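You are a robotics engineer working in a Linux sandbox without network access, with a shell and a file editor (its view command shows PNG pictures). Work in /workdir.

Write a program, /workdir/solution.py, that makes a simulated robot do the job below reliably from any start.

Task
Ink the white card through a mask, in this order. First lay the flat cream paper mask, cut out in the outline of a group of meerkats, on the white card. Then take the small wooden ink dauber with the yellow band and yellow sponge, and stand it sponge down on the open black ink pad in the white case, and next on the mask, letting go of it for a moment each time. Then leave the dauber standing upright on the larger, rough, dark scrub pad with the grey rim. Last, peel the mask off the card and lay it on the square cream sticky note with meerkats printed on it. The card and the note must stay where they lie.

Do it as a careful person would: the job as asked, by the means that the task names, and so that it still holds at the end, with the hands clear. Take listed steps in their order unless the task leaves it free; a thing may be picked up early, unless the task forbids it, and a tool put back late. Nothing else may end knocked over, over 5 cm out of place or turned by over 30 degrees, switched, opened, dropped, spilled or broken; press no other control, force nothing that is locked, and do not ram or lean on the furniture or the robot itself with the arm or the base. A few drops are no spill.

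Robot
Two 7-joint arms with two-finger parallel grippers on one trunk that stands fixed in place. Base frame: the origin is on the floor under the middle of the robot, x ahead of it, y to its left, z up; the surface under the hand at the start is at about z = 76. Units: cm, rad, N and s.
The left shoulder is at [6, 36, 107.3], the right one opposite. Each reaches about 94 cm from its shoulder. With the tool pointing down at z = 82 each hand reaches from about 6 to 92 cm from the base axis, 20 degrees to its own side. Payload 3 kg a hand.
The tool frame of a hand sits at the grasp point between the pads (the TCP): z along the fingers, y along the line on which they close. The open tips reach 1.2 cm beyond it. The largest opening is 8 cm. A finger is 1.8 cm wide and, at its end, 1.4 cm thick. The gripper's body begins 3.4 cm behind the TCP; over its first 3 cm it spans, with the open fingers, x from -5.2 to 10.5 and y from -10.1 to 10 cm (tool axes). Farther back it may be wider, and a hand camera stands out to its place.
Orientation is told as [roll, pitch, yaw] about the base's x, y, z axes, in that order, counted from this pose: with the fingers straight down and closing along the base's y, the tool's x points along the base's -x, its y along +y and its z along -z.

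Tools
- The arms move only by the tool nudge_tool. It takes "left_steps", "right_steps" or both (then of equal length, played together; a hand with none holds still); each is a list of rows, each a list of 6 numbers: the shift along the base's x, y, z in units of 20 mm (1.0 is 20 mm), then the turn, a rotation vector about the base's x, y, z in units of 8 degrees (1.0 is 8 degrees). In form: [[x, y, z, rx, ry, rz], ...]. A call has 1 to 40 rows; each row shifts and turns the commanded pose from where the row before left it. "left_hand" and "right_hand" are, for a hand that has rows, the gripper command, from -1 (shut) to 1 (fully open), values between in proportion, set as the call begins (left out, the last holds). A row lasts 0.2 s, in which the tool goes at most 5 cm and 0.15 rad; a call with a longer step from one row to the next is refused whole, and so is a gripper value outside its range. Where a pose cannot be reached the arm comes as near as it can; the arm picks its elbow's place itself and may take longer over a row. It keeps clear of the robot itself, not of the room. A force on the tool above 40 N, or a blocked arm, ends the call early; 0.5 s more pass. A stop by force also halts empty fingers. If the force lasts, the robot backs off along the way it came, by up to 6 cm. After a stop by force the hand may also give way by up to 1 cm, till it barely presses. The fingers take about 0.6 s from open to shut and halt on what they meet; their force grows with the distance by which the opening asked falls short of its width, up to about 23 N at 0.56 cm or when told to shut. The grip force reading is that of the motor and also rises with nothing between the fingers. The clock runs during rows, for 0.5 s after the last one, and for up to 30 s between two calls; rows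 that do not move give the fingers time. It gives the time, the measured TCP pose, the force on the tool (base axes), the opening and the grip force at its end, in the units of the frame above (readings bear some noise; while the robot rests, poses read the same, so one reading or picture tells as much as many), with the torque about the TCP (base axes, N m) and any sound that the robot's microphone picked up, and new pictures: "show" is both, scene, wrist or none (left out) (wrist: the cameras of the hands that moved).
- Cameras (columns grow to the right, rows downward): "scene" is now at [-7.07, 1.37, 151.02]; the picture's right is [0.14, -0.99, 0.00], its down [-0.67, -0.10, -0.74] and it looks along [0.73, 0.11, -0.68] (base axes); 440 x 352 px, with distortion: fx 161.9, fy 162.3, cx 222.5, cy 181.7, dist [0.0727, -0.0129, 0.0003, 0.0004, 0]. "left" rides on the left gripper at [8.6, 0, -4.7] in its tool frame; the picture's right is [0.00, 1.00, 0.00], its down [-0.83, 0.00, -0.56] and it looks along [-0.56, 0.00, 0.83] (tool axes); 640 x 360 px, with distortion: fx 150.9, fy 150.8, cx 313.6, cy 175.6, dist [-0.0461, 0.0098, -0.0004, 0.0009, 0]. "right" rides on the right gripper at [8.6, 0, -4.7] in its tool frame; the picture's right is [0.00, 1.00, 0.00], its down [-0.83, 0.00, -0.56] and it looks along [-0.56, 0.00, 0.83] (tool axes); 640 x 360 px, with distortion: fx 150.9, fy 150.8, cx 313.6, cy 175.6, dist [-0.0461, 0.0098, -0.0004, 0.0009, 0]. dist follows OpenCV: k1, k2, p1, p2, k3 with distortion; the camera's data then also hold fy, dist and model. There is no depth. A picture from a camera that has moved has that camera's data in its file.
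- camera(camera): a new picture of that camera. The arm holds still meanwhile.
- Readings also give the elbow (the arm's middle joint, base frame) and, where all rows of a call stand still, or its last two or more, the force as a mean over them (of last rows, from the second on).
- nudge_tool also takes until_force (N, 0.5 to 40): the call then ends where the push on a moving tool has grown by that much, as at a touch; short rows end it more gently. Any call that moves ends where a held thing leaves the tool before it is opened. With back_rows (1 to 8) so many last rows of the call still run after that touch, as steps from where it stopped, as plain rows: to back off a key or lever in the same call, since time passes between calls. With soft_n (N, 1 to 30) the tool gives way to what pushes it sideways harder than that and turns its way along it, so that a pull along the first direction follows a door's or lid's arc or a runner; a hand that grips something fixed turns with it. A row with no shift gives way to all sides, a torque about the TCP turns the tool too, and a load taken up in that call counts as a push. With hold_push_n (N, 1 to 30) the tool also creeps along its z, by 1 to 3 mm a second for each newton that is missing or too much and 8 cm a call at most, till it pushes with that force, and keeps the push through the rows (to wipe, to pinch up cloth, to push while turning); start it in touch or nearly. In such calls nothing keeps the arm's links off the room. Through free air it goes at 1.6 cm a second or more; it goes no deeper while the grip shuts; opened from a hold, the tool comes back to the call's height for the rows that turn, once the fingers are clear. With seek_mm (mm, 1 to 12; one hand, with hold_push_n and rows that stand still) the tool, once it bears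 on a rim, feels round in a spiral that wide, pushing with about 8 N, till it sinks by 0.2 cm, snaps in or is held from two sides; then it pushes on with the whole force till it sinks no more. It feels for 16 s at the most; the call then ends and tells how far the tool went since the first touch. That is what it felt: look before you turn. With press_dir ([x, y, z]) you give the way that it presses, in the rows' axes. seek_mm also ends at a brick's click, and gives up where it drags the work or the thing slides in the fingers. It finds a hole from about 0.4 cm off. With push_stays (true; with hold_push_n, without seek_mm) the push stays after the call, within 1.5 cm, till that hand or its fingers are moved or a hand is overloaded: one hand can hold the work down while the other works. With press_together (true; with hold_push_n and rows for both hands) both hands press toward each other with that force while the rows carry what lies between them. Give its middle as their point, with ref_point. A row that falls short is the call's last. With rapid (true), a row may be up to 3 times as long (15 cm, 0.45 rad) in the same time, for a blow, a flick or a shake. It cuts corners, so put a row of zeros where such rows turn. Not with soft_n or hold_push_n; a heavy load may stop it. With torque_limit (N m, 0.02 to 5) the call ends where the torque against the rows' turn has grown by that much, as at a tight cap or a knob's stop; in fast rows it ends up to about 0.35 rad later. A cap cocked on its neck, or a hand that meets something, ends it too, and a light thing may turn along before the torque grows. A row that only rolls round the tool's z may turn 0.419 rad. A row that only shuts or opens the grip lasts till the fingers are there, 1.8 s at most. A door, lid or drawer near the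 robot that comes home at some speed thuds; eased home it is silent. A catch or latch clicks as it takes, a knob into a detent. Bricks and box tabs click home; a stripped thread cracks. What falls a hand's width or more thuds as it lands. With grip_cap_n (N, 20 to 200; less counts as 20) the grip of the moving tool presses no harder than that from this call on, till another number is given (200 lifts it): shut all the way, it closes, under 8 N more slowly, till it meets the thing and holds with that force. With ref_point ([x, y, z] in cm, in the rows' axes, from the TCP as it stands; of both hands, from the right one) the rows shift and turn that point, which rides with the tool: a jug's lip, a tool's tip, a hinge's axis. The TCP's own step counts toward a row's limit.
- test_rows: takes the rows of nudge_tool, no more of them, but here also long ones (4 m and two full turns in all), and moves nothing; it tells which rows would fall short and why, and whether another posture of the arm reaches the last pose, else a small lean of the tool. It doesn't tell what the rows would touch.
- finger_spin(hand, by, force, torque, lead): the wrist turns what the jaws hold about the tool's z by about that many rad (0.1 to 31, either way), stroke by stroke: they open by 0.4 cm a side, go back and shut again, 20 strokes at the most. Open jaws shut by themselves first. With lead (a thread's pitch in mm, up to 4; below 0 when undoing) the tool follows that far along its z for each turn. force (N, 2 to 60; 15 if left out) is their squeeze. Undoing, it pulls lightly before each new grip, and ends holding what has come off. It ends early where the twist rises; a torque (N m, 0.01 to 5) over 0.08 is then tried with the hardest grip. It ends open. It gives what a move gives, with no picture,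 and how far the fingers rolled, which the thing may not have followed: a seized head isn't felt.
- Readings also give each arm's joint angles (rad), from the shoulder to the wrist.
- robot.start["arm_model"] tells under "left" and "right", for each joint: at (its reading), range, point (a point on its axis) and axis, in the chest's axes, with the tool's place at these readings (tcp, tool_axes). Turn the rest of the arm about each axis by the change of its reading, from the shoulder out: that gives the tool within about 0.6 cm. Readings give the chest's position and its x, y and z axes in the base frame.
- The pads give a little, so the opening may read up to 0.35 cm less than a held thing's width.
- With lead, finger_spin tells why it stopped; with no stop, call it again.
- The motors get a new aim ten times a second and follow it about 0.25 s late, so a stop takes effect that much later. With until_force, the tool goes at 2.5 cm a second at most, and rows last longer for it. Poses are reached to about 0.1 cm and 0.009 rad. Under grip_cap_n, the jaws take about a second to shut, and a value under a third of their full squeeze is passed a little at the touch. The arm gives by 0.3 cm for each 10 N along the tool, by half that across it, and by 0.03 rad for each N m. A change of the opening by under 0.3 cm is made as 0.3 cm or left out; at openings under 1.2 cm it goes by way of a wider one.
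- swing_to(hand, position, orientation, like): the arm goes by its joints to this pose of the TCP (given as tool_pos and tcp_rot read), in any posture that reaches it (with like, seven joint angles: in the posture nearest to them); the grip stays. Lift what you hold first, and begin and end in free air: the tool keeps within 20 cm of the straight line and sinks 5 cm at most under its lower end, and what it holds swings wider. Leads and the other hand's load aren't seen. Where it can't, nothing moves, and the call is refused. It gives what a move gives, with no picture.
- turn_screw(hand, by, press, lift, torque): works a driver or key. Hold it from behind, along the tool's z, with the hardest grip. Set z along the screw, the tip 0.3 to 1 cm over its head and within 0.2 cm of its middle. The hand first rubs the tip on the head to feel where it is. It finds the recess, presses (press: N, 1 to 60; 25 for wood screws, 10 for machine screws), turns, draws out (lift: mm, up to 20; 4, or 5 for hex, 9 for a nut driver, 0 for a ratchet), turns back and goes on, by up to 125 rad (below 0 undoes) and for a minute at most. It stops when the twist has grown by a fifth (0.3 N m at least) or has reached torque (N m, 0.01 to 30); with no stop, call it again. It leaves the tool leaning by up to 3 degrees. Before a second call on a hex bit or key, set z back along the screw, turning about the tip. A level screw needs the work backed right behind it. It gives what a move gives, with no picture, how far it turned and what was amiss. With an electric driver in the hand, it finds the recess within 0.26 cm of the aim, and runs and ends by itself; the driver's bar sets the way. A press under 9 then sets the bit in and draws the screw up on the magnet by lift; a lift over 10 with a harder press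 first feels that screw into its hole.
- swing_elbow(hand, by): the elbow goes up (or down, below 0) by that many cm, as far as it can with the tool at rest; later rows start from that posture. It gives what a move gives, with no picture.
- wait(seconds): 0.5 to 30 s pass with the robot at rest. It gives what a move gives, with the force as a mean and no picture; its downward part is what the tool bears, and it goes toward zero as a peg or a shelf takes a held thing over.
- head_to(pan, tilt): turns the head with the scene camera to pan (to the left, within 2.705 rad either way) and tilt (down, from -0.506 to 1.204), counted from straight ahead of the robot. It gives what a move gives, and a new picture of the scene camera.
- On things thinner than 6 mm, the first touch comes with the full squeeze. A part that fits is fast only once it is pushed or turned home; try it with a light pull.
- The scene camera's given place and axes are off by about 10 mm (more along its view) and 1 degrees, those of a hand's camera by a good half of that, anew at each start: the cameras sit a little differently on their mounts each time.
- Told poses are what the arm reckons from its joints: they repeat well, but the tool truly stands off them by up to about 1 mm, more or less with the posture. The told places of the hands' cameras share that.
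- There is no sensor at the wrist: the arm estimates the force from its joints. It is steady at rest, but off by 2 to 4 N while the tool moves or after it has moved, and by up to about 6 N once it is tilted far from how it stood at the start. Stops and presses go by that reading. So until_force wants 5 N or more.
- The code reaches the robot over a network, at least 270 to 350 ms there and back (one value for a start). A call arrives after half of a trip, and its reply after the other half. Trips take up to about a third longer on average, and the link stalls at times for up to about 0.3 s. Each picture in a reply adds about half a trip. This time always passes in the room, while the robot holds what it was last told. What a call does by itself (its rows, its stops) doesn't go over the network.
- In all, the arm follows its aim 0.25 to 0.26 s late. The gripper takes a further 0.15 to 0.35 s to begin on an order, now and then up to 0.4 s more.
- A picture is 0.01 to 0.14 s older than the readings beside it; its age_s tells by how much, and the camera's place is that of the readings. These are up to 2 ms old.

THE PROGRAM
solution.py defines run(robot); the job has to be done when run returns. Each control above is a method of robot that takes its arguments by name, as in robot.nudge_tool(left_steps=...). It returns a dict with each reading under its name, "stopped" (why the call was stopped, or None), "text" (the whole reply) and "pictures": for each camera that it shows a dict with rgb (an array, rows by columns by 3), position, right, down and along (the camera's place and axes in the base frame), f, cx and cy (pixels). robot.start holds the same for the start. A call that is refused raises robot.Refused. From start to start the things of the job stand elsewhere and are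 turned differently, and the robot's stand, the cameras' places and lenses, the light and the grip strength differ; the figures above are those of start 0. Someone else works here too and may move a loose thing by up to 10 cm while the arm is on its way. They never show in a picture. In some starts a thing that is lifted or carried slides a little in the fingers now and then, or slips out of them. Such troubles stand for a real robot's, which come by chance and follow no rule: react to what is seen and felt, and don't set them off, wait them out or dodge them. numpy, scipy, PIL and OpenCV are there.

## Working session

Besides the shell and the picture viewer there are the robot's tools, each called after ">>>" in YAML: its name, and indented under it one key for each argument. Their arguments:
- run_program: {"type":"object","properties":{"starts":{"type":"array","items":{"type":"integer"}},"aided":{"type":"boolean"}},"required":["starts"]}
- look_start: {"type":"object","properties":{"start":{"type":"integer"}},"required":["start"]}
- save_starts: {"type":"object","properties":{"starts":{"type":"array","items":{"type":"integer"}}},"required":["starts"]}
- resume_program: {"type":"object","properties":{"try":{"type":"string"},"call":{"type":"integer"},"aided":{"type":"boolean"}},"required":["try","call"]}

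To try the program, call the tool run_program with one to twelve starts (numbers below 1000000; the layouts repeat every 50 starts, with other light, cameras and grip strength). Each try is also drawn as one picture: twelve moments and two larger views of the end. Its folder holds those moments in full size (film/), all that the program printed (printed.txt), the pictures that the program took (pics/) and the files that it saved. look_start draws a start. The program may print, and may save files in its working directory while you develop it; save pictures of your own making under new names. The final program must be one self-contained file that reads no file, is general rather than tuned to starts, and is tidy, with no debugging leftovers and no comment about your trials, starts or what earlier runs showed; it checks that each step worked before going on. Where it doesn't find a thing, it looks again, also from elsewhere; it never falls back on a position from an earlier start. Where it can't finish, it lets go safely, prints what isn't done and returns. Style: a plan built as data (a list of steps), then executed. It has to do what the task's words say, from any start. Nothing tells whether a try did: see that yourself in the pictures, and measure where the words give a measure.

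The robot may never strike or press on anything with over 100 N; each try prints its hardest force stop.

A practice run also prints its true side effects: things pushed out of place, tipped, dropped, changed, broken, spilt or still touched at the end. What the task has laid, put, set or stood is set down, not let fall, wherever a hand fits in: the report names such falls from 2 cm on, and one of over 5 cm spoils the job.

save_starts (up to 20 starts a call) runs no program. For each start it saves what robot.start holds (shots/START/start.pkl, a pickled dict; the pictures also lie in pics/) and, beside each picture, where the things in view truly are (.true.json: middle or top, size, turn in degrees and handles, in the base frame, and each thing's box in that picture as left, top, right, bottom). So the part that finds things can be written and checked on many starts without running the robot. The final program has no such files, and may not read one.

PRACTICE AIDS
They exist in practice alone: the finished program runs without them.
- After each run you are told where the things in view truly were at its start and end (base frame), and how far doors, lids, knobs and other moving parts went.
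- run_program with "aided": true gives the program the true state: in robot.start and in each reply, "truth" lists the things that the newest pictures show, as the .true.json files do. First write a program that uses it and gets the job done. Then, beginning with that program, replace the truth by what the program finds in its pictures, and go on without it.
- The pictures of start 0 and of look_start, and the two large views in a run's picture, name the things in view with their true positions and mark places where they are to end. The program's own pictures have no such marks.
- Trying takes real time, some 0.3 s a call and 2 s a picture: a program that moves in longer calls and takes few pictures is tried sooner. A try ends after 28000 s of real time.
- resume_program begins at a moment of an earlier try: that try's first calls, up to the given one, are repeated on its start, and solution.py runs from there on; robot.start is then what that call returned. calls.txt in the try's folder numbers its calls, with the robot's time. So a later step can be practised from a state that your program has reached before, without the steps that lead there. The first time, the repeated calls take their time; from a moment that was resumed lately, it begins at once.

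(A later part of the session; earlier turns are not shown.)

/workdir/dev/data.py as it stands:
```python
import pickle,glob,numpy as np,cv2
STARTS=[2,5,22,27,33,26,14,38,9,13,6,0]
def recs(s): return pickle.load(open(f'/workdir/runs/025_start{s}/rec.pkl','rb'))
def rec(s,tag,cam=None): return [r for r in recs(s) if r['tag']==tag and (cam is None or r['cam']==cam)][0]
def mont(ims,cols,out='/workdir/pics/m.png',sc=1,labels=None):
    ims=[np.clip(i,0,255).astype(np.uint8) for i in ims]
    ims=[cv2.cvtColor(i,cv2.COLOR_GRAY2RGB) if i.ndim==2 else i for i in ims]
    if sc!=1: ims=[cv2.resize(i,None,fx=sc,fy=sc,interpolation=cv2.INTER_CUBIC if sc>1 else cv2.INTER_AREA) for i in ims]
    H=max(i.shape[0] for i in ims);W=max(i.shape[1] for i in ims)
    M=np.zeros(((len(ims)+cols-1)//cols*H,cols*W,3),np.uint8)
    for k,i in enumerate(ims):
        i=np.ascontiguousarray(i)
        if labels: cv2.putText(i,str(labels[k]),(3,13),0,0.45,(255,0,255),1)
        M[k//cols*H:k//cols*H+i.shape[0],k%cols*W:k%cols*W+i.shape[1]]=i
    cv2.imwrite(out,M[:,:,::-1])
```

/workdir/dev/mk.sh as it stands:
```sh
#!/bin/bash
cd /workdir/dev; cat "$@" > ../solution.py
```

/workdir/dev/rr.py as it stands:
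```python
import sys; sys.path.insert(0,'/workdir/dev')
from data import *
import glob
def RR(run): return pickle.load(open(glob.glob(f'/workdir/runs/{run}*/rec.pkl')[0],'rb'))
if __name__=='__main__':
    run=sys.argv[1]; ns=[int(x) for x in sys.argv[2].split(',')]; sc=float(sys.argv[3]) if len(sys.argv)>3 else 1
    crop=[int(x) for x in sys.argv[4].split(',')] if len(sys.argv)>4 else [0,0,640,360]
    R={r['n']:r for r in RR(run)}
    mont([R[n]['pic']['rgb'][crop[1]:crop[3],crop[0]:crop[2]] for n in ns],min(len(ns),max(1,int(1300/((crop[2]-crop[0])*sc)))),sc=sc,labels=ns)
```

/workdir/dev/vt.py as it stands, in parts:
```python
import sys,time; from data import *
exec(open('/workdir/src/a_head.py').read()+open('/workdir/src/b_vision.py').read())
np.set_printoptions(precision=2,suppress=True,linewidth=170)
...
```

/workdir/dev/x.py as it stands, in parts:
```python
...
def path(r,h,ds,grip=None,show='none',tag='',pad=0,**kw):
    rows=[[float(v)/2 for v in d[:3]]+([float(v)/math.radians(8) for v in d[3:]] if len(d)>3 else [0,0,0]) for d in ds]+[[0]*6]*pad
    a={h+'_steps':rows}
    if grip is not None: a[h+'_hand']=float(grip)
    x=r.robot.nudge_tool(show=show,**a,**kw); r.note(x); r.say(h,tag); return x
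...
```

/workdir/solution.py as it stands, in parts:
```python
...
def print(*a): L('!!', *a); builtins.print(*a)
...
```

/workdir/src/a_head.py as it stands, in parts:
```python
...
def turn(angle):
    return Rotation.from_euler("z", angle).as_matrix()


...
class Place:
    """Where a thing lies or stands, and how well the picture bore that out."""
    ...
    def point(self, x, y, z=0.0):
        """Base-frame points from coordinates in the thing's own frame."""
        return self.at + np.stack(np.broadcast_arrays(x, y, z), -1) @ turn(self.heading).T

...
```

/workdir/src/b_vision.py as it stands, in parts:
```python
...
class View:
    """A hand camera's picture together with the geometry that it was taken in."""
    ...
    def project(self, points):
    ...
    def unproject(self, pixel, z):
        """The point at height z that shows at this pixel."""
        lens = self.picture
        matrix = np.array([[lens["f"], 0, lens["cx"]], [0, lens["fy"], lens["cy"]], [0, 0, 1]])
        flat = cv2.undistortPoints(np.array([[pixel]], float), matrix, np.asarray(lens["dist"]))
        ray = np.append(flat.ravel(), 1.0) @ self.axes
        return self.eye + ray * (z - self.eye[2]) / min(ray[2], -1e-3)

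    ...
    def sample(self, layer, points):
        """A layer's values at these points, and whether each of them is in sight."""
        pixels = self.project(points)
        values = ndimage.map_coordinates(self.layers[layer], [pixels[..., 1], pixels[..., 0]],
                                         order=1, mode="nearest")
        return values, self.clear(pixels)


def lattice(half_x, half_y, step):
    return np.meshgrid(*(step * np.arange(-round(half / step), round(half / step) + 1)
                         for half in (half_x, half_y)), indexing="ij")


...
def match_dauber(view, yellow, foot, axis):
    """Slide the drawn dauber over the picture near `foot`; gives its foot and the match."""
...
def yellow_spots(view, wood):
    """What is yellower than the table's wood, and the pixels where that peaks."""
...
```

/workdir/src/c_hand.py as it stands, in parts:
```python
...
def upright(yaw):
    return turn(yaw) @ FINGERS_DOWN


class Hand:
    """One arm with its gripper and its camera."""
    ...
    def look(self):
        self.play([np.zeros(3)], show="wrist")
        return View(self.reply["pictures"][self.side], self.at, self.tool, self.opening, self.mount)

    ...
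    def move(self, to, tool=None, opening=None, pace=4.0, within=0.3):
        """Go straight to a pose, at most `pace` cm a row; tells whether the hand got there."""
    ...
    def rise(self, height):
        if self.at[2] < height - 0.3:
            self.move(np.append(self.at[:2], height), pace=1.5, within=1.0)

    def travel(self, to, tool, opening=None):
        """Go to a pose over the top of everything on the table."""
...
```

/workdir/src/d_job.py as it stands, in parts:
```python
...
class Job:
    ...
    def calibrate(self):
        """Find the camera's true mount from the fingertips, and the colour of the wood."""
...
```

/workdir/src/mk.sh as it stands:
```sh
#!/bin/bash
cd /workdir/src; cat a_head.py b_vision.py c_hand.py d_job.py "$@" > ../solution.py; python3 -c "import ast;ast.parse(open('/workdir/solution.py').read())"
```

View /workdir/pics/m.png

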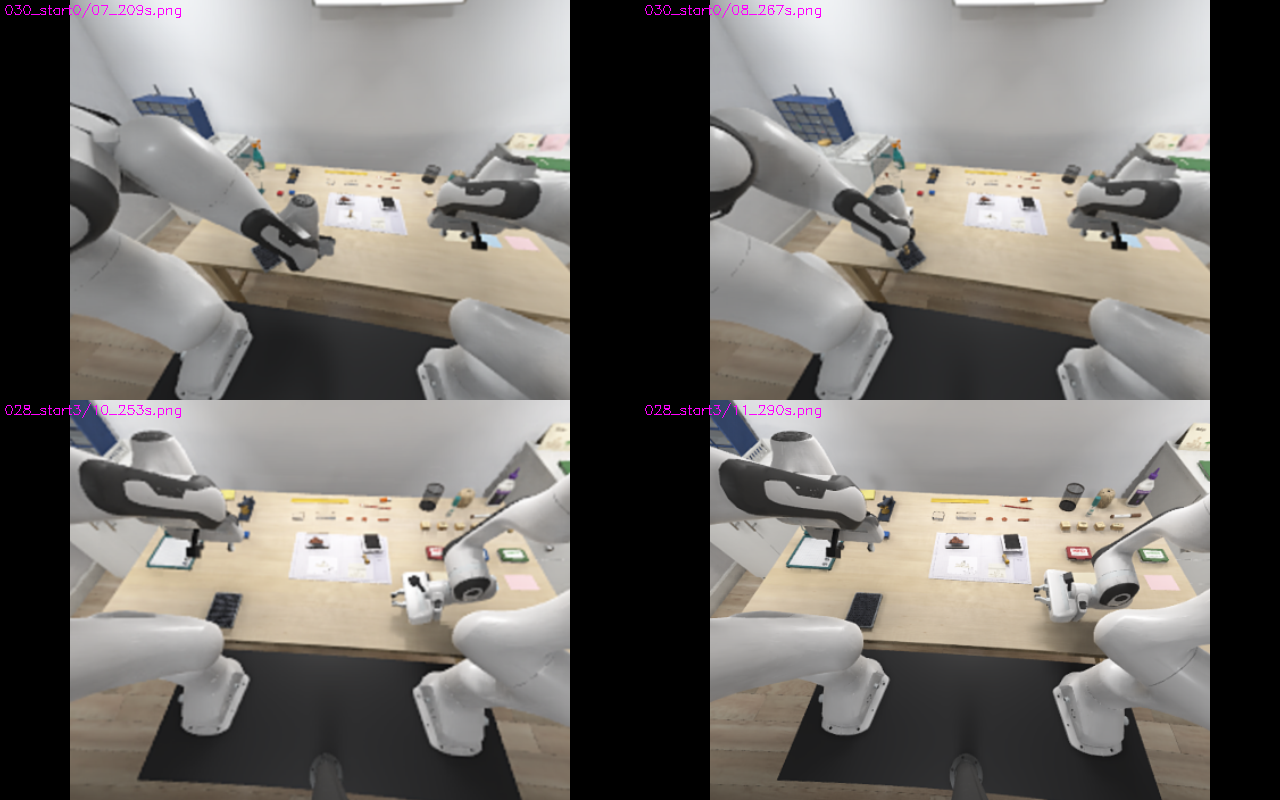

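```bash
cd /workdir; cat > dev/g2.py <<'E'

def run(robot):
    R=Hand(robot,'right'); Lh=Hand(robot,'left')
    def P(*a): print(*a)
    R.move(np.array([68.0,-20,84]),upright(math.pi/2),0.5)
    def roll(d,t): return Rotation.from_euler('x',d,degrees=True).as_matrix()@t
    for name,yaw,deg,x in (('A',-90,-30,66),('A',-90,-30,70.1),('A',-90,-30,62),('B',90,-48,66),('B',90,-48,62)):
        Lh.reply=R.reply
        Lh.move(np.array([60,15,92.]),upright(0),0.0)
        Lh.move(np.array([x,5,90.]),upright(math.radians(yaw)))
        tool=roll(deg,upright(math.radians(yaw)))
        ok=Lh.move(np.array([x,0.9,80.]),tool)
        R.reply=Lh.reply
        R.move(np.array([68.0,-15,80]),upright(math.pi/2))
        t=robot.test_rows(right_steps=[[0,0.25,0,0,0,0]]*30)
        P(name,x,ok,Lh.at,t['text'][:330])
        R.move(np.array([68.0,-20,84]),upright(math.pi/2))
E
cat src/a_head.py src/b_vision.py src/c_hand.py dev/g2.py > solution.py
```

```text
(no output)
```

>>> resume_program:
  try: "030_start0"
  call: 143

```text
start 0: the program ran to its end; ended at 352 s after 31 calls; force stops 0; side effects: none; picture: runs/031_start0/film.png
truly, at the start (base frame, cm): flat meerkat mask middle [51.4, -10.0, 76.0], its own corners [[50.0, -6.6, 76.0], [50.0, -13.4, 76.0], [53.9, -11.2, 76.0], [54.1, -10.1, 76.0]], 100% lying open; white stamped card middle [65.9, -4.5, 76.3], its own corners [[60.8, 1.9, 76.3], [60.8, -10.8, 76.3], [71.0, -10.8, 76.3], [71.0, 1.9, 76.3]], 100% lying open; yellow ink dauber middle [63.8, -45.7, 78.5], turned -142.0 degrees; black ink pad middle [79.3, -26.2, 77.7], turned -84.0 degrees; stamp scrub pad middle [36.5, 32.1, 76.7], turned 49.0 degrees; stamped sticky note middle [63.8, -19.3, 76.5], its own corners [[60.0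, -15.5, 76.3], [60.0, -23.1, 76.3], [67.6, -23.1, 76.8], [67.5, -15.5, 76.8]], 100% lying open; cream card middle [61.5, -56.0, 76.0], its own corners [[57.5, -51.0, 76.0], [58.1, -61.4, 76.0], [65.5, -61.1, 76.0], [64.9, -50.6, 76.0]], 100% lying open; ink pad lid middle [79.3, -26.2, 76.7], turned -84.0 degrees; lid of the red ink pad middle [74.7, -55.0, 77.7], turned to -0.0 degrees (shut 0.0, open 170.0); meerkat stamp middle [79.1, -0.6, 78.3], turned -87.0 degrees; grid paper pad middle [71.7, -12.1, 76.1], turned -90.0 degrees; red ink pad middle [75.0, -55.0, 76.7], turned -90.0 degrees; large acrylic block middle [79.8, -1.1, 77.1], turned -86.0 degrees; blue card middle [61.0, -70.0, 76.0], its own corners [[57.7, -64.5, 76.0], [56.9, -75.0, 76.0], [64.3, -75.5, 76.0], [65.0, -65.0, 76.0]], 100% lying open; blue cap middle [81.0, 33.0, 77.6], turned -90.0 degrees; blue ink cube middle [81.0, 33.0, 76.8], turned -90.0 degrees
truly, at the end (base frame, cm): flat meerkat mask middle [66.3, -4.5, 76.4], its own corners [[64.8, -1.2, 76.4], [65.1, -7.9, 76.4], [68.0, -5.6, 76.8], [68.0, -4.5, 76.9]], 100% lying open; white stamped card middle [66.1, -4.4, 76.3], its own corners [[61.1, 1.9, 76.3], [61.0, -10.8, 76.3], [71.2, -10.8, 76.3], [71.2, 1.9, 76.3]], 100% lying open; yellow ink dauber middle [36.5, 32.2, 79.9], turned -141.0 degrees; black ink pad middle [79.3, -26.2, 77.7], turned -84.0 degrees; stamp scrub pad middle [36.5, 32.1, 76.7], turned 49.0 degrees; stamped sticky note middle [63.8, -19.3, 76.5], its own corners [[60.0, -15.5, 76.3], [60.0, -23.1, 76.3], [67.6, -23.1, 76.8], [67.5, -15.5, 76.8]], 100% lying open; grid paper pad middle [71.7, -12.1, 76.1], turned -90.0 degrees; ink pad lid middle [79.3, -26.2, 76.7], turned -84.0 degrees; meerkat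 stamp middle [79.1, -0.6, 78.3], turned -87.0 degrees; large acrylic block middle [79.8, -1.1, 77.1], turned -86.0 degrees; star cling stamp middle [97.6, -23.5, 76.2], turned -100.0 degrees; grass cling stamp middle [97.6, -16.0, 76.2], turned -84.0 degrees; birthday cling stamp middle [97.5, -33.0, 76.2], turned -88.0 degrees; long acrylic block middle [98.0, -4.0, 76.8], turned -87.0 degrees; lid of the red ink pad middle [74.7, -55.0, 77.7], turned to -0.0 degrees (shut 0.0, open 170.0); small acrylic block middle [97.0, 10.0, 76.8], turned -95.0 degrees
truly, parts that move: lid of the red ink pad turns from 0 (shut) to 170 (open) degrees: -0 at the start, -0 to -0 on the way, -0 at the end; lid of the blue ink pad turns from 0 (shut) to 170 (open) degrees: -0 at the start, -0 to -0 on the way, -0 at the end
A 66 True [66.06  0.93 80.03] right hand would fall short: row 29, 30 (row 29: the arm would meet the other arm; short by 0.5 cm and 0.0 rad; no clear posture reaches the last pose from here; it does with the tool turned by [0.192, 0.192, 0.0] rad about the base axes)
A 70.1 True [70.22  0.87 80.04] right hand would fall short: row 29, 30 (row 29: the arm would meet the other arm; short by 0.5 cm and 0.0 rad; no clear posture reaches the last pose from here; it does with the tool turned by [0.262, 0.0, 0.0] rad about the base axes)
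A 62 True [62.06  0.9  79.99] right hand would fall short: row 27, 28, 29, 30 (row 27: the arm would meet the other arm; short by 0.4 cm and 0.0 rad; no clear posture reaches the last pose from here; it does with the tool turned by [0.192, 0.192, 0.0] rad about the base axes)
B 66 True [66.04  0.87 80.03] right hand would fall short: row 30 (row 30: the arm would meet the other arm; short by 0.4 cm and 0.0 rad; no clear posture reaches the last pose from here; it does with the tool turned by [0.192, 0.192, 0.0] rad about the base axes)
B 62 True [61.98  0.77 80.07] every row is in reach
```

```bash
cd /workdir; sed -n '/== .* sticky note/,$p' runs/030_start5/log.txt | grep -v '^  \.' | cut -c1-170; python3 - <<'E'
import sys; sys.path.insert(0,'dev')
from rr import *
R=RR('030_start5'); print([r['n'] for r in R][-8:])
mont([r['pic']['rgb'][60:260,200:440] for r in R[-6:]],3,sc=1.8,labels=[r['n'] for r in R[-6:]])
E
```

```text
== 140 lay the mask on the sticky note
#143 spot sticky note none T[58.8,-14.3,76.5]
#145 spot sticky note [58.87,-14.44,76.33] 1.0 s0.76 T[58.8,-14.3,76.5]
#147 spot sticky note [58.87,-14.44,76.33] 2.0 s0.76 T[58.8,-14.3,76.5]
#149 spot mask [61.26,0.38,76.33] -3.2 s0.91 T[61.1,0.5,76.4][6
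#151 hover [61.21,0.43,76.33] -3.4 s0.89 reach 1.84 T[61.1,0.5,76.4][60.0,3.9,76.4,59.5,-2.8,76.4,62.7,-0.8,76.7,62.8,0.3,76.7]76.7
#159 took [59.56,0.00,83.37] w0.09 T[58.3,0.6,80.8][57.5,4.1,80.0,56.8,-2.7,80.1,59.4,-0.7,82.4,59.5,0.4,82.2]82.4
#162 spot sticky note [58.87,-14.44,76.33] 2.0 s0.76 T[58.8,-14.3,76.5]
#173 spot sticky note [58.87,-14.44,76.33] 2.0 s0.77 T[58.8,-14.3,76.5]
    T[58.1,-14.4,76.4][56.8,-11.0,76.3,56.8,-17.8,76.3,59.7,-15.6,77.1,59.8,-14.5,77.0]77.1 T[60.6,0.5,76.3][55.4,6.8,76.3,55.6,-5.9,76.3,65.8,-5.8,76.3,65.6,6.9,76.3]76.
[143, 145, 147, 149, 151, 159, 162, 173]
```

View /workdir/pics/m.png

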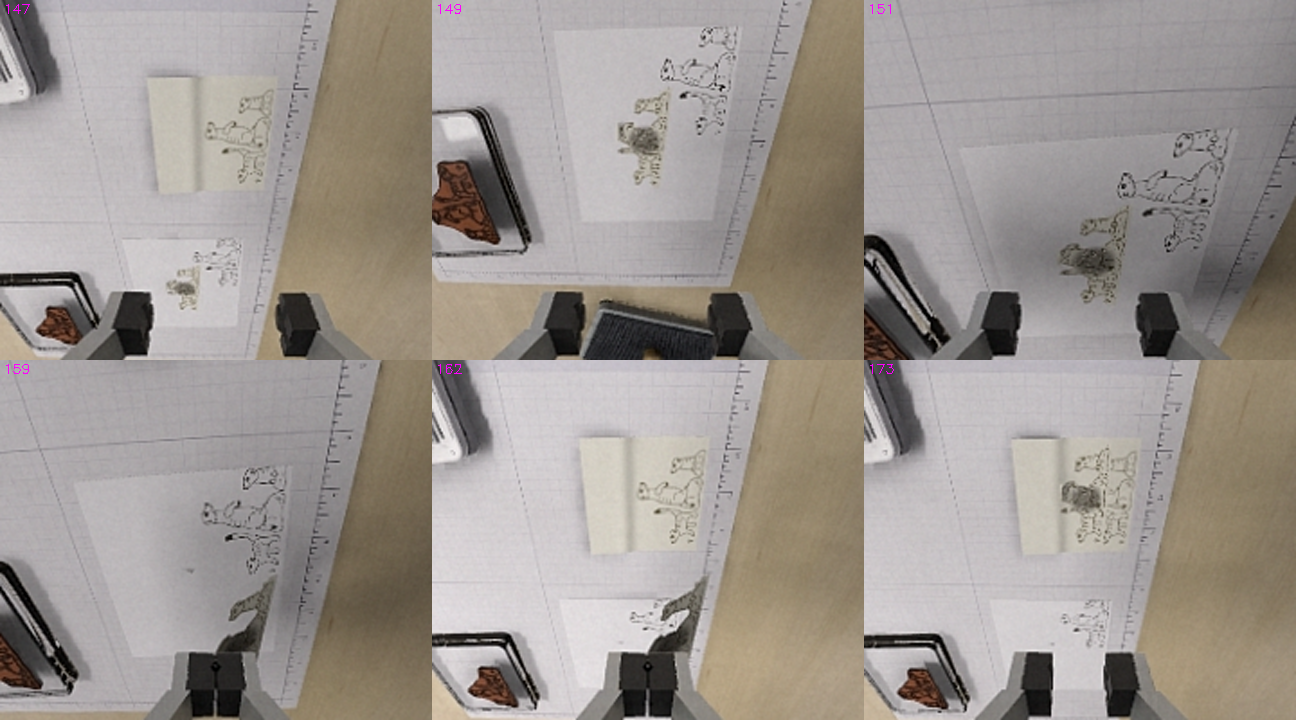

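```bash
cd /workdir; cat > dev/g3.py <<'E'

def _run(robot):
    job=Job(robot)
    side='left' if robot.start['left_tool_pos'][2]<robot.start['right_tool_pos'][2] else 'right'
    job.hand=h=job.hands[side]
    h.rise(90); h.look(); job.calibrate()
    c=np.array(_truth['yellow ink dauber']['centre']); c[2]=76.1
    for yaw in (h.yaw,0,-h.yaw):
        for beyond,up in ((8.6,8.2),(4,8.2),(0,8.5),(3,14)):
            h.travel(Place(c,yaw).point(beyond,0,up),upright(yaw),5.0); h.look()
    for x,y in ((-10,8),(-15,-10),(5,12)):
        h.travel(c+(x,y,24),upright(0),5.0); h.look()
    # which yaws can be reached with the camera side lowered
    h.travel(c+(0,0,9),upright(0))
    for sgn in (1,-1):
        t=robot.test_rows(**{side+'_steps':[[0,0,0,0,0,sgn*1.0]]*32})
        print(sgn,t['text'][:260])
E
cd src; ./mk.sh z_dev.py ../dev/g3.py
```

```text
(no output)
```

>>> resume_program:
  try: "030_start33"
  call: 30
  aided: true

```text
start 33: the program ran to its end; ended at 133 s after 44 calls; force stops 0; side effects: yellow dauber tipped; picture: runs/032_start33/film.png
truly, at the start (base frame, cm): flat meerkat mask middle [46.4, -15.0, 76.0], its own corners [[45.0, -11.6, 76.0], [45.0, -18.4, 76.0], [48.9, -16.2, 76.0], [49.1, -15.1, 76.0]], 100% lying open; white stamped card middle [60.9, -9.4, 76.3], its own corners [[55.8, -3.1, 76.3], [55.8, -15.8, 76.3], [66.0, -15.8, 76.3], [66.0, -3.1, 76.3]], 100% lying open; yellow ink dauber middle [41.0, -13.4, 78.5], turned -47.0 degrees; black ink pad middle [74.3, -31.2, 77.7], turned -84.0 degrees; stamp scrub pad middle [29.9, 23.4, 76.7], turned -11.0 degrees; stamped sticky note middle [58.8, -24.3, 76.5], its own corners [[55.0, -20.5, 76.3], [55.0, -28.1, 76.3], [62.6, -28.0, 76.8],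 [62.5, -20.4, 76.8]], 100% lying open; blue cap middle [76.0, 28.0, 77.6], turned -90.0 degrees; blue ink cube middle [76.0, 28.0, 76.8], turned -90.0 degrees; meerkat stamp middle [74.1, -5.6, 78.3], turned -87.0 degrees; large acrylic block middle [74.8, -6.1, 77.1], turned -86.0 degrees; red cap middle [74.0, 35.0, 77.6], turned -90.0 degrees; red ink cube middle [74.0, 35.0, 76.8], turned -90.0 degrees; small acrylic block middle [92.0, 5.0, 76.8], turned -95.0 degrees; grid paper pad middle [66.7, -17.1, 76.1], turned -90.0 degrees; ink pad lid middle [74.3, -31.2, 76.7], turned -84.0 degrees; lever of the embossing press middle [94.8, 32.0, 80.3], turned to -16.0 degrees (shut -16.0, open 0.0)
truly, at the end (base frame, cm): flat meerkat mask middle [46.4, -15.0, 76.0], its own corners [[45.0, -11.6, 76.0], [45.0, -18.4, 76.0], [48.9, -16.2, 76.0], [49.1, -15.1, 76.0]], 100% lying open; white stamped card middle [60.9, -9.4, 76.3], its own corners [[55.8, -3.1, 76.3], [55.8, -15.8, 76.3], [66.0, -15.8, 76.3], [66.0, -3.1, 76.3]], 100% lying open; yellow ink dauber middle [46.9, -32.2, 77.0], turned -60.0 degrees; black ink pad middle [74.3, -31.2, 77.7], turned -84.0 degrees; stamp scrub pad middle [29.9, 23.4, 76.7], turned -11.0 degrees; stamped sticky note middle [58.8, -24.3, 76.5], its own corners [[55.0, -20.5, 76.3], [55.0, -28.1, 76.3], [62.6, -28.0, 76.8], [62.5, -20.4, 76.8]], 100% lying open; grid paper pad middle [66.7, -17.1, 76.1], turned -90.0 degrees; ink pad lid middle [74.3, -31.2, 76.7], turned -84.0 degrees; disc magnet middle [56.3, 48.6, 77.4], turned -90.0 degrees; disc magnet middle [59.0, 48.6, 77.4], turned -90.0 degrees; cream card middle [56.5, -61.0, 76.0], its own corners [[52.5, -56.0, 76.0], [53.1, -66.4, 76.0], [60.5, -66.0, 76.0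], [59.9, -55.6, 76.0]], 100% lying open; lid of the red ink pad middle [69.7, -60.0, 77.7], turned to -0.0 degrees (shut 0.0, open 170.0); red ink pad middle [70.0, -60.0, 76.7], turned -90.0 degrees; meerkat stamp middle [74.1, -5.6, 78.3], turned -87.0 degrees; stamping press middle [65.5, 55.0, 77.3], turned -90.0 degrees; large acrylic block middle [74.8, -6.1, 77.1], turned -86.0 degrees
truly, parts that move: lever of the embossing press turns from -16 (shut) to 0 (open) degrees: -16 at the start, -16 to -16 on the way, -16 at the end; lid of the stamping press turns from 0 (shut) to 112 (open) degrees: 112 at the start, 112 to 112 on the way, 112 at the end; lid of the red ink pad turns from 0 (shut) to 170 (open) degrees: -0 at the start, -0 to -0 on the way, -0 at the end
1 every row is in reach
-1 right hand would fall short: row 21, 22, 23, 24, 25, 26, 27, 28, 29, 30, 31, 32 (row 21: joint 7 at its end (1 is at the shoulder); short by 0.0 cm and 0.052 rad; another posture of the arm reaches the last pose)
```

>>> resume_program:
  try: "030_start14"
  call: 125
  aided: true

```text
start 14: the program ran to its end; ended at 323 s after 44 calls; force stops 0; side effects: yellow dauber tipped; picture: runs/033_start14/film.png
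truly, at the start (base frame, cm): flat meerkat mask middle [41.4, 5.0, 76.0], its own corners [[40.0, 8.4, 76.0], [40.0, 1.6, 76.0], [43.9, 3.8, 76.0], [44.1, 4.9, 76.0]], 100% lying open; white stamped card middle [55.9, 10.6, 76.3], its own corners [[50.8, 16.9, 76.3], [50.8, 4.2, 76.3], [61.0, 4.2, 76.3], [61.0, 16.9, 76.3]], 100% lying open; yellow ink dauber middle [23.6, -10.3, 78.5], turned 51.0 degrees; black ink pad middle [69.3, -11.2, 77.7], turned -84.0 degrees; stamp scrub pad middle [50.9, 36.5, 76.7], turned 31.0 degrees; stamped sticky note middle [53.8, -4.3, 76.5], its own corners [[50.0, -0.5, 76.3], [50.0, -8.1, 76.3], [57.6, -8.0, 76.8], [57.5, -0.4, 76.8]], 100% lying open; meerkat stamp middle [69.1, 14.4, 78.3], turned -87.0 degrees; large acrylic block middle [69.8, 13.9, 77.1], turned -86.0 degrees; blue cap middle [71.0, 48.0, 77.6], turned -90.0 degrees; blue ink cube middle [71.0, 48.0, 76.8], turned -90.0 degrees; grid paper pad middle [61.7, 2.9, 76.1], turned -90.0 degrees; small acrylic block middle [87.0, 25.0, 76.8], turned -95.0 degrees; red cap middle [69.0, 55.0, 77.6], turned -90.0 degrees; ink pad lid middle [69.3, -11.2, 76.7], turned -84.0 degrees; red ink cube middle [69.0, 55.0, 76.8], turned -90.0 degrees; long acrylic block middle [88.0, 11.0, 76.8], turned -87.0 degrees
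truly, at the end (base frame, cm): flat meerkat mask middle [56.3, 10.5, 76.4], its own corners [[55.0, 13.9, 76.4], [55.0, 7.2, 76.4], [58.0, 9.3, 76.8], [58.0, 10.4, 76.8]], 100% lying open; white stamped card middle [56.2, 10.7, 76.3], its own corners [[51.2, 17.1, 76.3], [51.0, 4.4, 76.3], [61.2, 4.2, 76.3], [61.3, 16.9, 76.3]], 100% lying open; yellow ink dauber middle [58.3, 26.6, 77.0], turned 89.0 degrees; black ink pad middle [69.4, -11.1, 77.7], turned -84.0 degrees; stamp scrub pad middle [50.9, 36.5, 76.7], turned 31.0 degrees; stamped sticky note middle [53.8, -4.3, 76.5], its own corners [[50.0, -0.5, 76.3], [50.1, -8.1, 76.3], [57.6, -8.0, 76.8], [57.5, -0.4, 76.8]], 100% lying open; meerkat stamp middle [69.1, 14.4, 78.3], turned -87.0 degrees; large acrylic block middle [69.8, 13.9, 77.1], turned -86.0 degrees; grid paper pad middle [61.7, 2.9, 76.1], turned -90.0 degrees; blue cap middle [71.0, 48.0, 77.6], turned -90.0 degrees; blue ink cube middle [71.0, 48.0, 76.8], turned -90.0 degrees; cream card middle [51.5, -41.0, 76.0], its own corners [[47.5, -36.0, 76.0], [48.1, -46.4, 76.0], [55.5, -46.0, 76.0], [54.9, -35.6, 76.0]], 100% lying open; small acrylic block middle [87.0, 25.0, 76.8], turned -95.0 degrees; red cap middle [69.0, 55.0, 77.6], turned -90.0 degrees; red ink cube middle [69.0, 55.0, 76.8], turned -90.0 degrees; blue card middle [51.0, -55.0, 76.0], its own corners [[47.7, -49.5, 76.0], [46.9, -60.0, 76.0], [54.3, -60.5, 76.0], [55.1, -50.0, 76.0]], 100% lying open
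truly, parts that move: lid of the red ink pad turns from 0 (shut) to 170 (open) degrees: -0 at the start, -0 to -0 on the way, -0 at the end; lid of the blue ink pad turns from 0 (shut) to 170 (open) degrees: -0 at the start, -0 to -0 on the way, -0 at the end
1 left hand would fall short: row 20, 21, 22, 23, 24, 25, 26, 27, 28, 29, 30, 31, 32 (row 20: joint 7 at its end (1 is at the shoulder); short by 0.0 cm and 0.087 rad; another posture of the arm reaches the last pose)
-1 every row is in reach
```

>>> resume_program:
  try: "027_start3"
  call: 95
  aided: true

```text
start 3: the program ran to its end; ended at 246 s after 44 calls; force stops 0; side effects: yellow dauber tipped; picture: runs/034_start3/film.png
truly, at the start (base frame, cm): flat meerkat mask middle [41.4, 0.0, 76.0], its own corners [[40.0, 3.4, 76.0], [40.0, -3.4, 76.0], [43.9, -1.2, 76.0], [44.1, -0.1, 76.0]], 100% lying open; white stamped card middle [55.9, 5.6, 76.3], its own corners [[50.8, 11.9, 76.3], [50.8, -0.8, 76.3], [61.0, -0.8, 76.3], [61.0, 11.9, 76.3]], 100% lying open; yellow ink dauber middle [34.3, -23.3, 78.5], turned 70.0 degrees; black ink pad middle [69.3, -16.2, 77.7], turned -84.0 degrees; stamp scrub pad middle [30.8, 41.6, 76.7], turned -180.0 degrees; stamped sticky note middle [53.8, -9.3, 76.5], its own corners [[50.0, -5.5, 76.3], [50.0, -13.1, 76.3], [57.6, -13.0, 76.8], [57.5, -5.4, 76.8]], 100% lying open; ink pad lid middle [69.3, -16.2, 76.7], turned -84.0 degrees; grid paper pad middle [61.7, -2.1, 76.1], turned -90.0 degrees; meerkat stamp middle [69.1, 9.4, 78.3], turned -87.0 degrees; large acrylic block middle [69.8, 8.9, 77.1], turned -86.0 degrees; cream card middle [51.5, -46.0, 76.0], its own corners [[47.5, -41.0, 76.0], [48.1, -51.4,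 76.0], [55.5, -51.0, 76.0], [54.9, -40.6, 76.0]], 100% lying open; lid of the red ink pad middle [64.7, -45.0, 77.7], turned to -0.0 degrees (shut 0.0, open 170.0); red ink pad middle [65.0, -45.0, 76.7], turned -90.0 degrees; blue cap middle [71.0, 43.0, 77.6], turned -90.0 degrees; blue ink cube middle [71.0, 43.0, 76.8], turned -90.0 degrees; small acrylic block middle [87.0, 20.0, 76.8], turned -95.0 degrees
truly, at the end (base frame, cm): flat meerkat mask middle [56.0, 5.5, 76.4], its own corners [[54.7, 8.9, 76.4], [54.7, 2.2, 76.4], [57.8, 4.3, 77.0], [57.8, 5.4, 77.0]], 100% lying open; white stamped card middle [55.9, 5.6, 76.3], its own corners [[50.9, 12.0, 76.3], [50.9, -0.7, 76.3], [61.0, -0.7, 76.3], [61.0, 12.0, 76.3]], 100% lying open; yellow ink dauber middle [59.8, -13.1, 77.3], turned -70.0 degrees; black ink pad middle [69.3, -16.2, 77.7], turned -84.0 degrees; stamp scrub pad middle [30.8, 41.6, 76.7], turned -180.0 degrees; stamped sticky note middle [53.8, -9.3, 76.5], its own corners [[50.0, -5.5, 76.3], [50.0, -13.1, 76.3], [57.6, -13.0, 76.8], [57.5, -5.4, 76.8]], 100% lying open; ink pad lid middle [69.3, -16.2, 76.7], turned -84.0 degrees; grid paper pad middle [61.7, -2.1, 76.1], turned -90.0 degrees; meerkat stamp middle [69.1, 9.4, 78.3], turned -87.0 degrees; large acrylic block middle [69.8, 8.9, 77.1], turned -86.0 degrees; star cling stamp middle [87.6, -13.5, 76.2], turned -100.0 degrees; grass cling stamp middle [87.6, -6.0, 76.2], turned -84.0 degrees; birthday cling stamp middle [87.5, -23.0, 76.2], turned -88.0 degrees; lid of the red ink pad middle [64.7, -45.0, 77.7], turned to -0.0 degrees (shut 0.0, open 170.0); red ink pad middle [65.0, -45.0, 76.7], turned -90.0 degrees; long acrylic block middle [88.0, 6.0, 76.8], turned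 -87.0 degrees
truly, parts that move: lid of the red ink pad turns from 0 (shut) to 170 (open) degrees: -0 at the start, -0 to -0 on the way, -0 at the end
1 every row is in reach
-1 right hand would fall short: row 18, 19, 20, 21, 22, 23, 24, 25, 26, 27, 28, 29, 30, 31, 32 (row 18: joint 7 at its end (1 is at the shoulder); short by 0.0 cm and 0.087 rad; another posture of the arm reaches the last pose)
```

```bash
cd /workdir; cat > dev/t9.py <<'E'
import sys; sys.path.insert(0,'/workdir/dev')
from rr import *
exec(open('/workdir/src/a_head.py').read()+open('/workdir/src/b_vision.py').read())
def V(r): return View(r['pic'],r['tcp'],r['tool'],r['w'],r['mount'])
if __name__=='__main__':
    ims=[]
    for run in ('032','033','034'):
        R=[r for r in RR(run) if r['mount'] is not None]
        for k in (0,1,2,4,5,6,8,10):
            r=R[k]; v=V(r); c=np.array(r['truth']['dauber']['centre'])
            u,w=np.round(v.project(c)).astype(int)
            y,_=yellow_spots(v,r['wood'])
            cut=lambda a:cv2.getRectSubPix(np.ascontiguousarray(a),(80,80),(float(u),float(w)))
            ims.append(np.vstack([cut(r['pic']['rgb']),np.repeat(cut(y)[...,None]*210,3,2)]))
    mont(ims,8,sc=2)
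E
python3 dev/t9.py
```

```text
(no output)
```

View /workdir/pics/m.png

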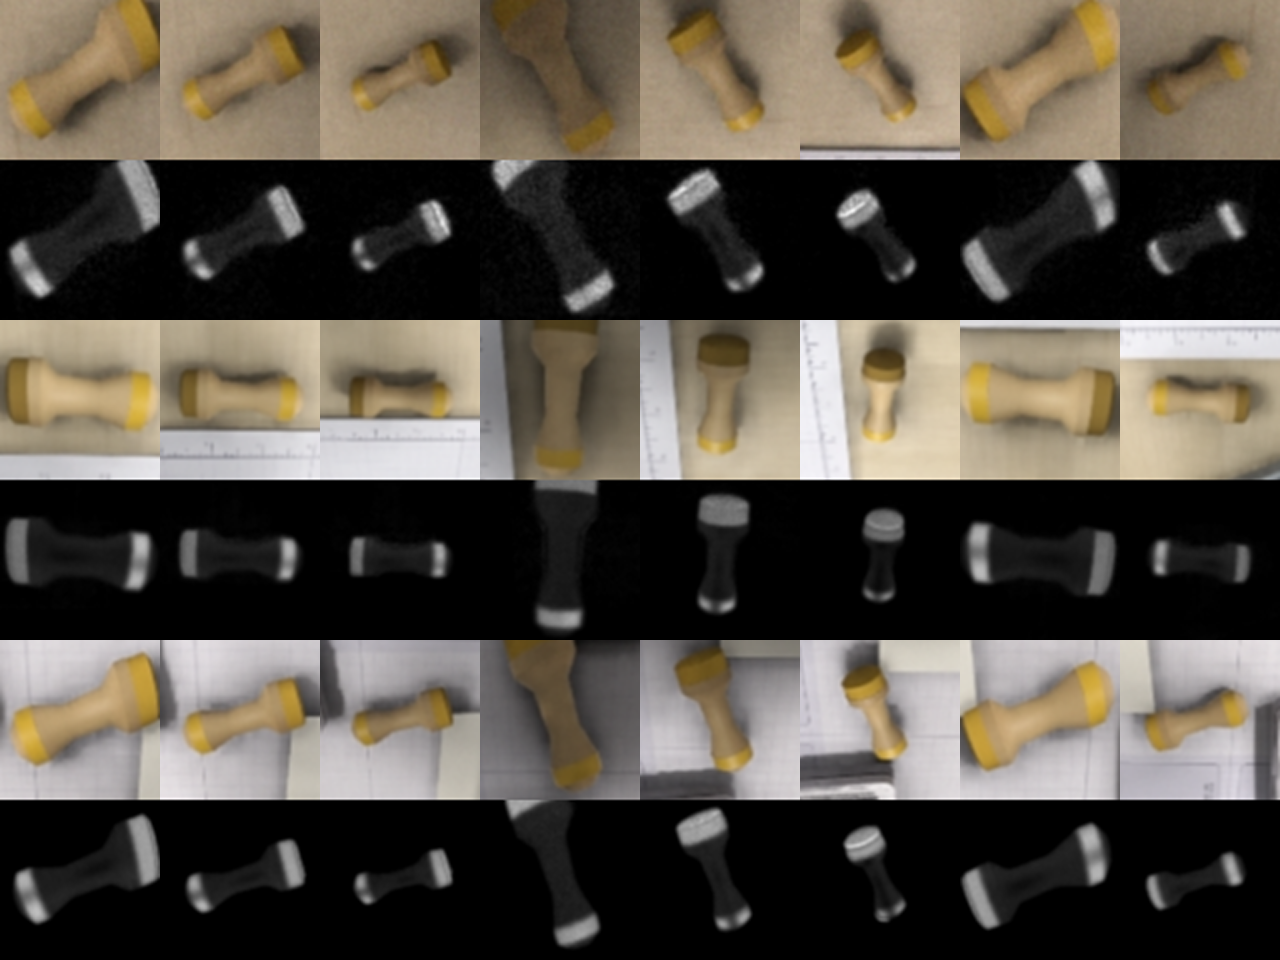

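```bash
cd /workdir; cat > dev/t10.py <<'E'
from t9 import *
import time
TR={}
def best(v,y,c,hd,z):
    axis=turn(hd)[:,0]; foot=np.array([c[0],c[1],z])-2.5*axis
    return match_dauber(v,y,foot,axis)
S=[]
for run in ('032','033','034'):
    R=[r for r in RR(run) if r['mount'] is not None]
    c=np.array(R[0]['truth']['dauber']['centre']); z=c[2]
    v=V(R[1]); y,_=yellow_spots(v,R[1]['wood'])
    sc=[(best(v,y,c,math.radians(h),z)[1],h) for h in range(0,360,2)]
    print(run,sorted(sc)[-1],[s for s in sc if s[1]==(sorted(sc)[-1][1]+180)%360],R[0]['truth']['dauber'])
    for r in R[:12]:
        v=V(r); S.append((run,v,yellow_spots(v,r['wood'])[0],c,z))
pickle.dump([(a,)+tuple(b[1:]) for a,*b in S],open('/tmp/x.pkl','wb'))
HD={'032':None}
E
cd dev; python3 t10.py
```

```text
032 (0.8775523900985718, 214) [(0.791813850402832, 34)] {'name': 'yellow ink dauber', 'centre': [46.9, -32.2, 77.0], 'size': [2.1, 2.1, 5.0], 'yaw': -60.0, 'tilt': 92, 'foot_top_z': [75.7, 78.3]}
033 (0.8859908580780029, 356) [(0.833605170249939, 176)] {'name': 'yellow ink dauber', 'centre': [58.3, 26.6, 77.0], 'size': [2.1, 2.1, 5.0], 'yaw': 89.0, 'tilt': 92, 'foot_top_z': [75.4, 78.6]}
034 (0.9174549579620361, 198) [(0.7460432052612305, 18)] {'name': 'yellow ink dauber', 'centre': [59.8, -13.1, 77.3], 'size': [2.1, 2.1, 5.0], 'yaw': -70.0, 'tilt': 92, 'foot_top_z': [76.0, 78.6]}
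```

```bash
cd /workdir/dev; cat > t10.py <<'E'
from t9 import *
ims=[]
for run,hd in (('032',34),('033',-3),('034',18)):
    R=[r for r in RR(run) if r['mount'] is not None]
    c=np.array(R[0]['truth']['dauber']['centre'])
    for k in (0,8,4):
        r=R[k]; v=V(r); v.layers['y']=yellow_spots(v,r['wood'])[0]
        x,y=lattice(3.2,1.6,0.016)
        P=Place(c,math.radians(hd)).point(x,y)
        im=np.dstack([v.sample('y',P)[0]*400,np.exp(v.sample('light',P)[0]),np.exp(v.sample('light',P)[0])]).transpose(1,0,2).copy()
        for t in np.arange(-2.5,2.6,0.5): im[:8,int(200+t/0.016)]=255; im[97:103,int(200+t/0.016)]=255
        for t in np.arange(-1,1.1,0.5): im[int(100+t/0.016),:8]=255
        ims.append(im)
        print(run,k,np.round(v.sample('y',P)[0][::12,70:130].mean(1),2)[2:-2])
mont(ims,3)
E
python3 t10.py | cut -c1-150 | head -8
```

```text
032 0 [0.05 0.66 0.74 0.76 0.68 0.24 0.17 0.16 0.15 0.14 0.13 0.13 0.14 0.13
 0.14 0.14 0.15 0.15 0.15 0.16 0.15 0.16 0.16 0.31 0.73 0.81 0.74 0.26
 0.08 0.02]
032 8 [0.02 0.16 0.58 0.75 0.75 0.55 0.19 0.17 0.14 0.13 0.12 0.12 0.11 0.12
 0.12 0.13 0.14 0.15 0.16 0.15 0.17 0.16 0.16 0.17 0.37 0.74 0.75 0.66
 0.2  0.08]
032 4 [0.17 0.84 0.81 0.78 0.41 0.17 0.16 0.15 0.16 0.16 0.14 0.16 0.12 0.15
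 0.16 0.15 0.14 0.14 0.16 0.16 0.15 0.15 0.16 0.45 0.75 0.8  0.57 0.17
```

View /workdir/pics/m.png

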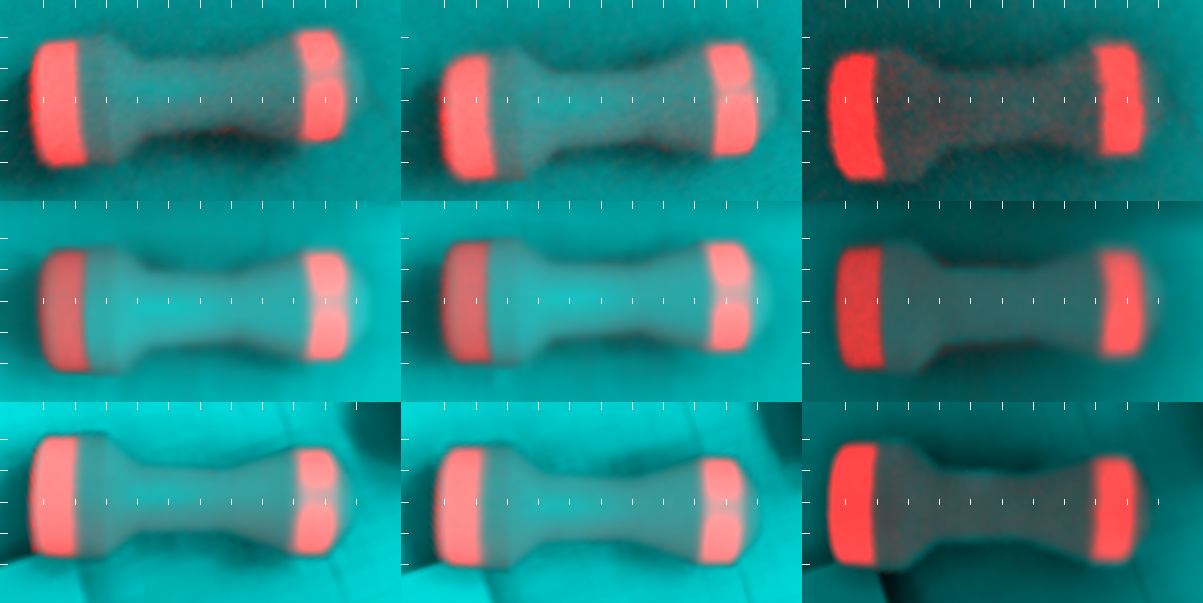

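```bash
cd /workdir/dev; cat > t11.py <<'E'
from t9 import *
import t9,time
def setp(sp,wd,ye):
    t9.DAUBER_PROFILE=np.array([(0,0.9,sp),(0.1,0.97,sp),(0.62,0.97,sp),(0.68,1.02,wd),(1.1,1.0,wd),(1.6,0.6,wd),(2.8,0.58,wd),(3.95,0.87,wd),(4.0,0.89,ye),(4.6,0.86,ye),(4.65,0.8,wd),(5.0,0.45,wd)])
up=np.array([0,0,1.])
L=[]
for run,hd in (('032',37),('033',-3),('034',18)):
    R=[r for r in RR(run) if r['mount'] is not None]
    c=np.array(R[0]['truth']['dauber']['centre'])
    for k,r in enumerate(R):
        v=V(r); L.append((k,v,yellow_spots(v,r['wood'])[0],c,hd))
U=[]
for run in ('030_start0','030_start2','030_start5','030_start14','030_start22'):
    for r in RR(run):
        t=r['truth']['dauber']
        if r['mount'] is None or not t or t['tilt']>3 or r['w']<2.2: continue
        c=np.array(t['centre']); v=V(r)
        if np.linalg.norm(c[:2]-r['tcp'][:2])<1 and r['tcp'][2]-c[2]>5: U.append((v,yellow_spots(v,r['wood'])[0],c))
print(len(U))
def ly(v,y,c,h): 
    a=turn(math.radians(h))[:,0]; return match_dauber(v,y,c-2.5*a,a)
for clip,sp,wd,ye in ((1.2,0.65,0.15,0.75),(0.5,0.5,0.15,0.5),(0.4,0.4,0.15,0.4),(0.3,0.3,0.15,0.3),(0.22,0.22,0.14,0.22)):
    setp(sp,wd,ye); print('clip',clip)
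    rows=[]
    for k,v,y,c,hd in L:
        y=np.minimum(y,clip)
        a=turn(math.radians(hd))[:,0]
        t=max((ly(v,y,c,hd+d) for d in (-4,0,4)),key=lambda x:x[1]); f=max(ly(v,y,c,hd+180+d)[1] for d in (-4,0,4))
        u=max(match_dauber(v,y,v.unproject(v.project(c+s*1.9*a),c[2]-1+4.2)-4.2*up,up)[1] for s in (-1,1))
        rows.append((k,t[1],t[1]-f,u,np.linalg.norm((t[0]+2.5*a-c)[:2])))
    rows=np.array(rows)
    for nm,ks in (('nadir',(0,4,8)),('b4',(1,5,9)),('b0',(2,6,10)),('high',(3,7,11)),('far',(12,13,14))):
        q=rows[np.isin(rows[:,0],ks)]; print('  ',nm,'true min %.2f  margin min %.3f mean %.3f  asup max %.2f err max %.2f'%(q[:,1].min(),q[:,2].min(),q[:,2].mean(),q[:,3].max(),q[:,4].max()))
    q=[]
    for v,y,c in U:
        y=np.minimum(y,clip); f,s=match_dauber(v,y,c-2.5*up,up)
        b=v.unproject(v.project(c+1.7*up),c[2]-1.5)
        al=max(match_dauber(v,y,b-4.2*turn(h)[:,0],turn(h)[:,0])[1] for h in np.radians(range(0,360,30)))
        q.append((s,al,np.linalg.norm((f-c)[:2])))
    q=np.array(q); print('   upright min %.2f, as lying max %.2f, err mean %.2f max %.2f'%(q[:,0].min(),q[:,1].max(),q[:,2].mean(),q[:,2].max()))
E
time python3 t11.py
```

```text
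29
clip 1.2
   nadir true min 0.89  margin min -0.004 mean 0.040  asup max 0.60 err max 0.35
   b4 true min 0.87  margin min -0.052 mean 0.014  asup max 0.69 err max 0.34
   b0 true min 0.91  margin min -0.013 mean 0.031  asup max 0.72 err max 0.29
   high true min 0.90  margin min -0.016 mean 0.005  asup max 0.78 err max 0.39
   far true min 0.84  margin min -0.011 mean 0.001  asup max 0.80 err max 0.45
   upright min 0.82, as lying max 0.72, err mean 0.14 max 0.26
clip 0.5
   nadir true min 0.90  margin min -0.000 mean 0.049  asup max 0.59 err max 0.33
   b4 true min 0.90  margin min -0.002 mean 0.028  asup max 0.70 err max 0.36
   b0 true min 0.94  margin min 0.013 mean 0.042  asup max 0.69 err max 0.34
   high true min 0.91  margin min -0.014 mean 0.014  asup max 0.77 err max 0.36
   far true min 0.90  margin min -0.002 mean 0.030  asup max 0.76 err max 0.38
   upright min 0.84, as lying max 0.75, err mean 0.13 max 0.26
clip 0.4
   nadir true min 0.90  margin min 0.009 mean 0.048  asup max 0.60 err max 0.33
   b4 true min 0.90  margin min 0.004 mean 0.031  asup max 0.71 err max 0.36
   b0 true min 0.93  margin min 0.008 mean 0.040  asup max 0.69 err max 0.34
   high true min 0.90  margin min -0.005 mean 0.018  asup max 0.77 err max 0.39
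   far true min 0.90  margin min -0.001 mean 0.032  asup max 0.73 err max 0.45
   upright min 0.86, as lying max 0.75, err mean 0.13 max 0.26
clip 0.3
   nadir true min 0.90  margin min 0.015 mean 0.049  asup max 0.68 err max 0.33
   b4 true min 0.90  margin min 0.021 mean 0.036  asup max 0.72 err max 0.36
   b0 true min 0.93  margin min 0.010 mean 0.037  asup max 0.67 err max 0.35
   high true min 0.89  margin min 0.005 mean 0.022  asup max 0.78 err max 0.39
   far true min 0.90  margin min 0.004 mean 0.031  asup max 0.77 err max 0.42
   upright min 0.88, as lying max 0.76, err mean 0.12 max 0.24
clip 0.22
   nadir true min 0.91  margin min 0.025 mean 0.048  asup max 0.75 err max 0.34
   b4 true min 0.90  margin min 0.017 mean 0.037  asup max 0.73 err max 0.36
   b0 true min 0.92  margin min 0.015 mean 0.035  asup max 0.69 err max 0.37
   high true min 0.89  margin min 0.014 mean 0.024  asup max 0.80 err max 0.39
   far true min 0.89  margin min 0.006 mean 0.027  asup max 0.83 err max 0.42
   upright min 0.89, as lying max 0.85, err mean 0.12 max 0.22
real	0m23.472s
user	0m23.067s
sys	0m0.496s
```

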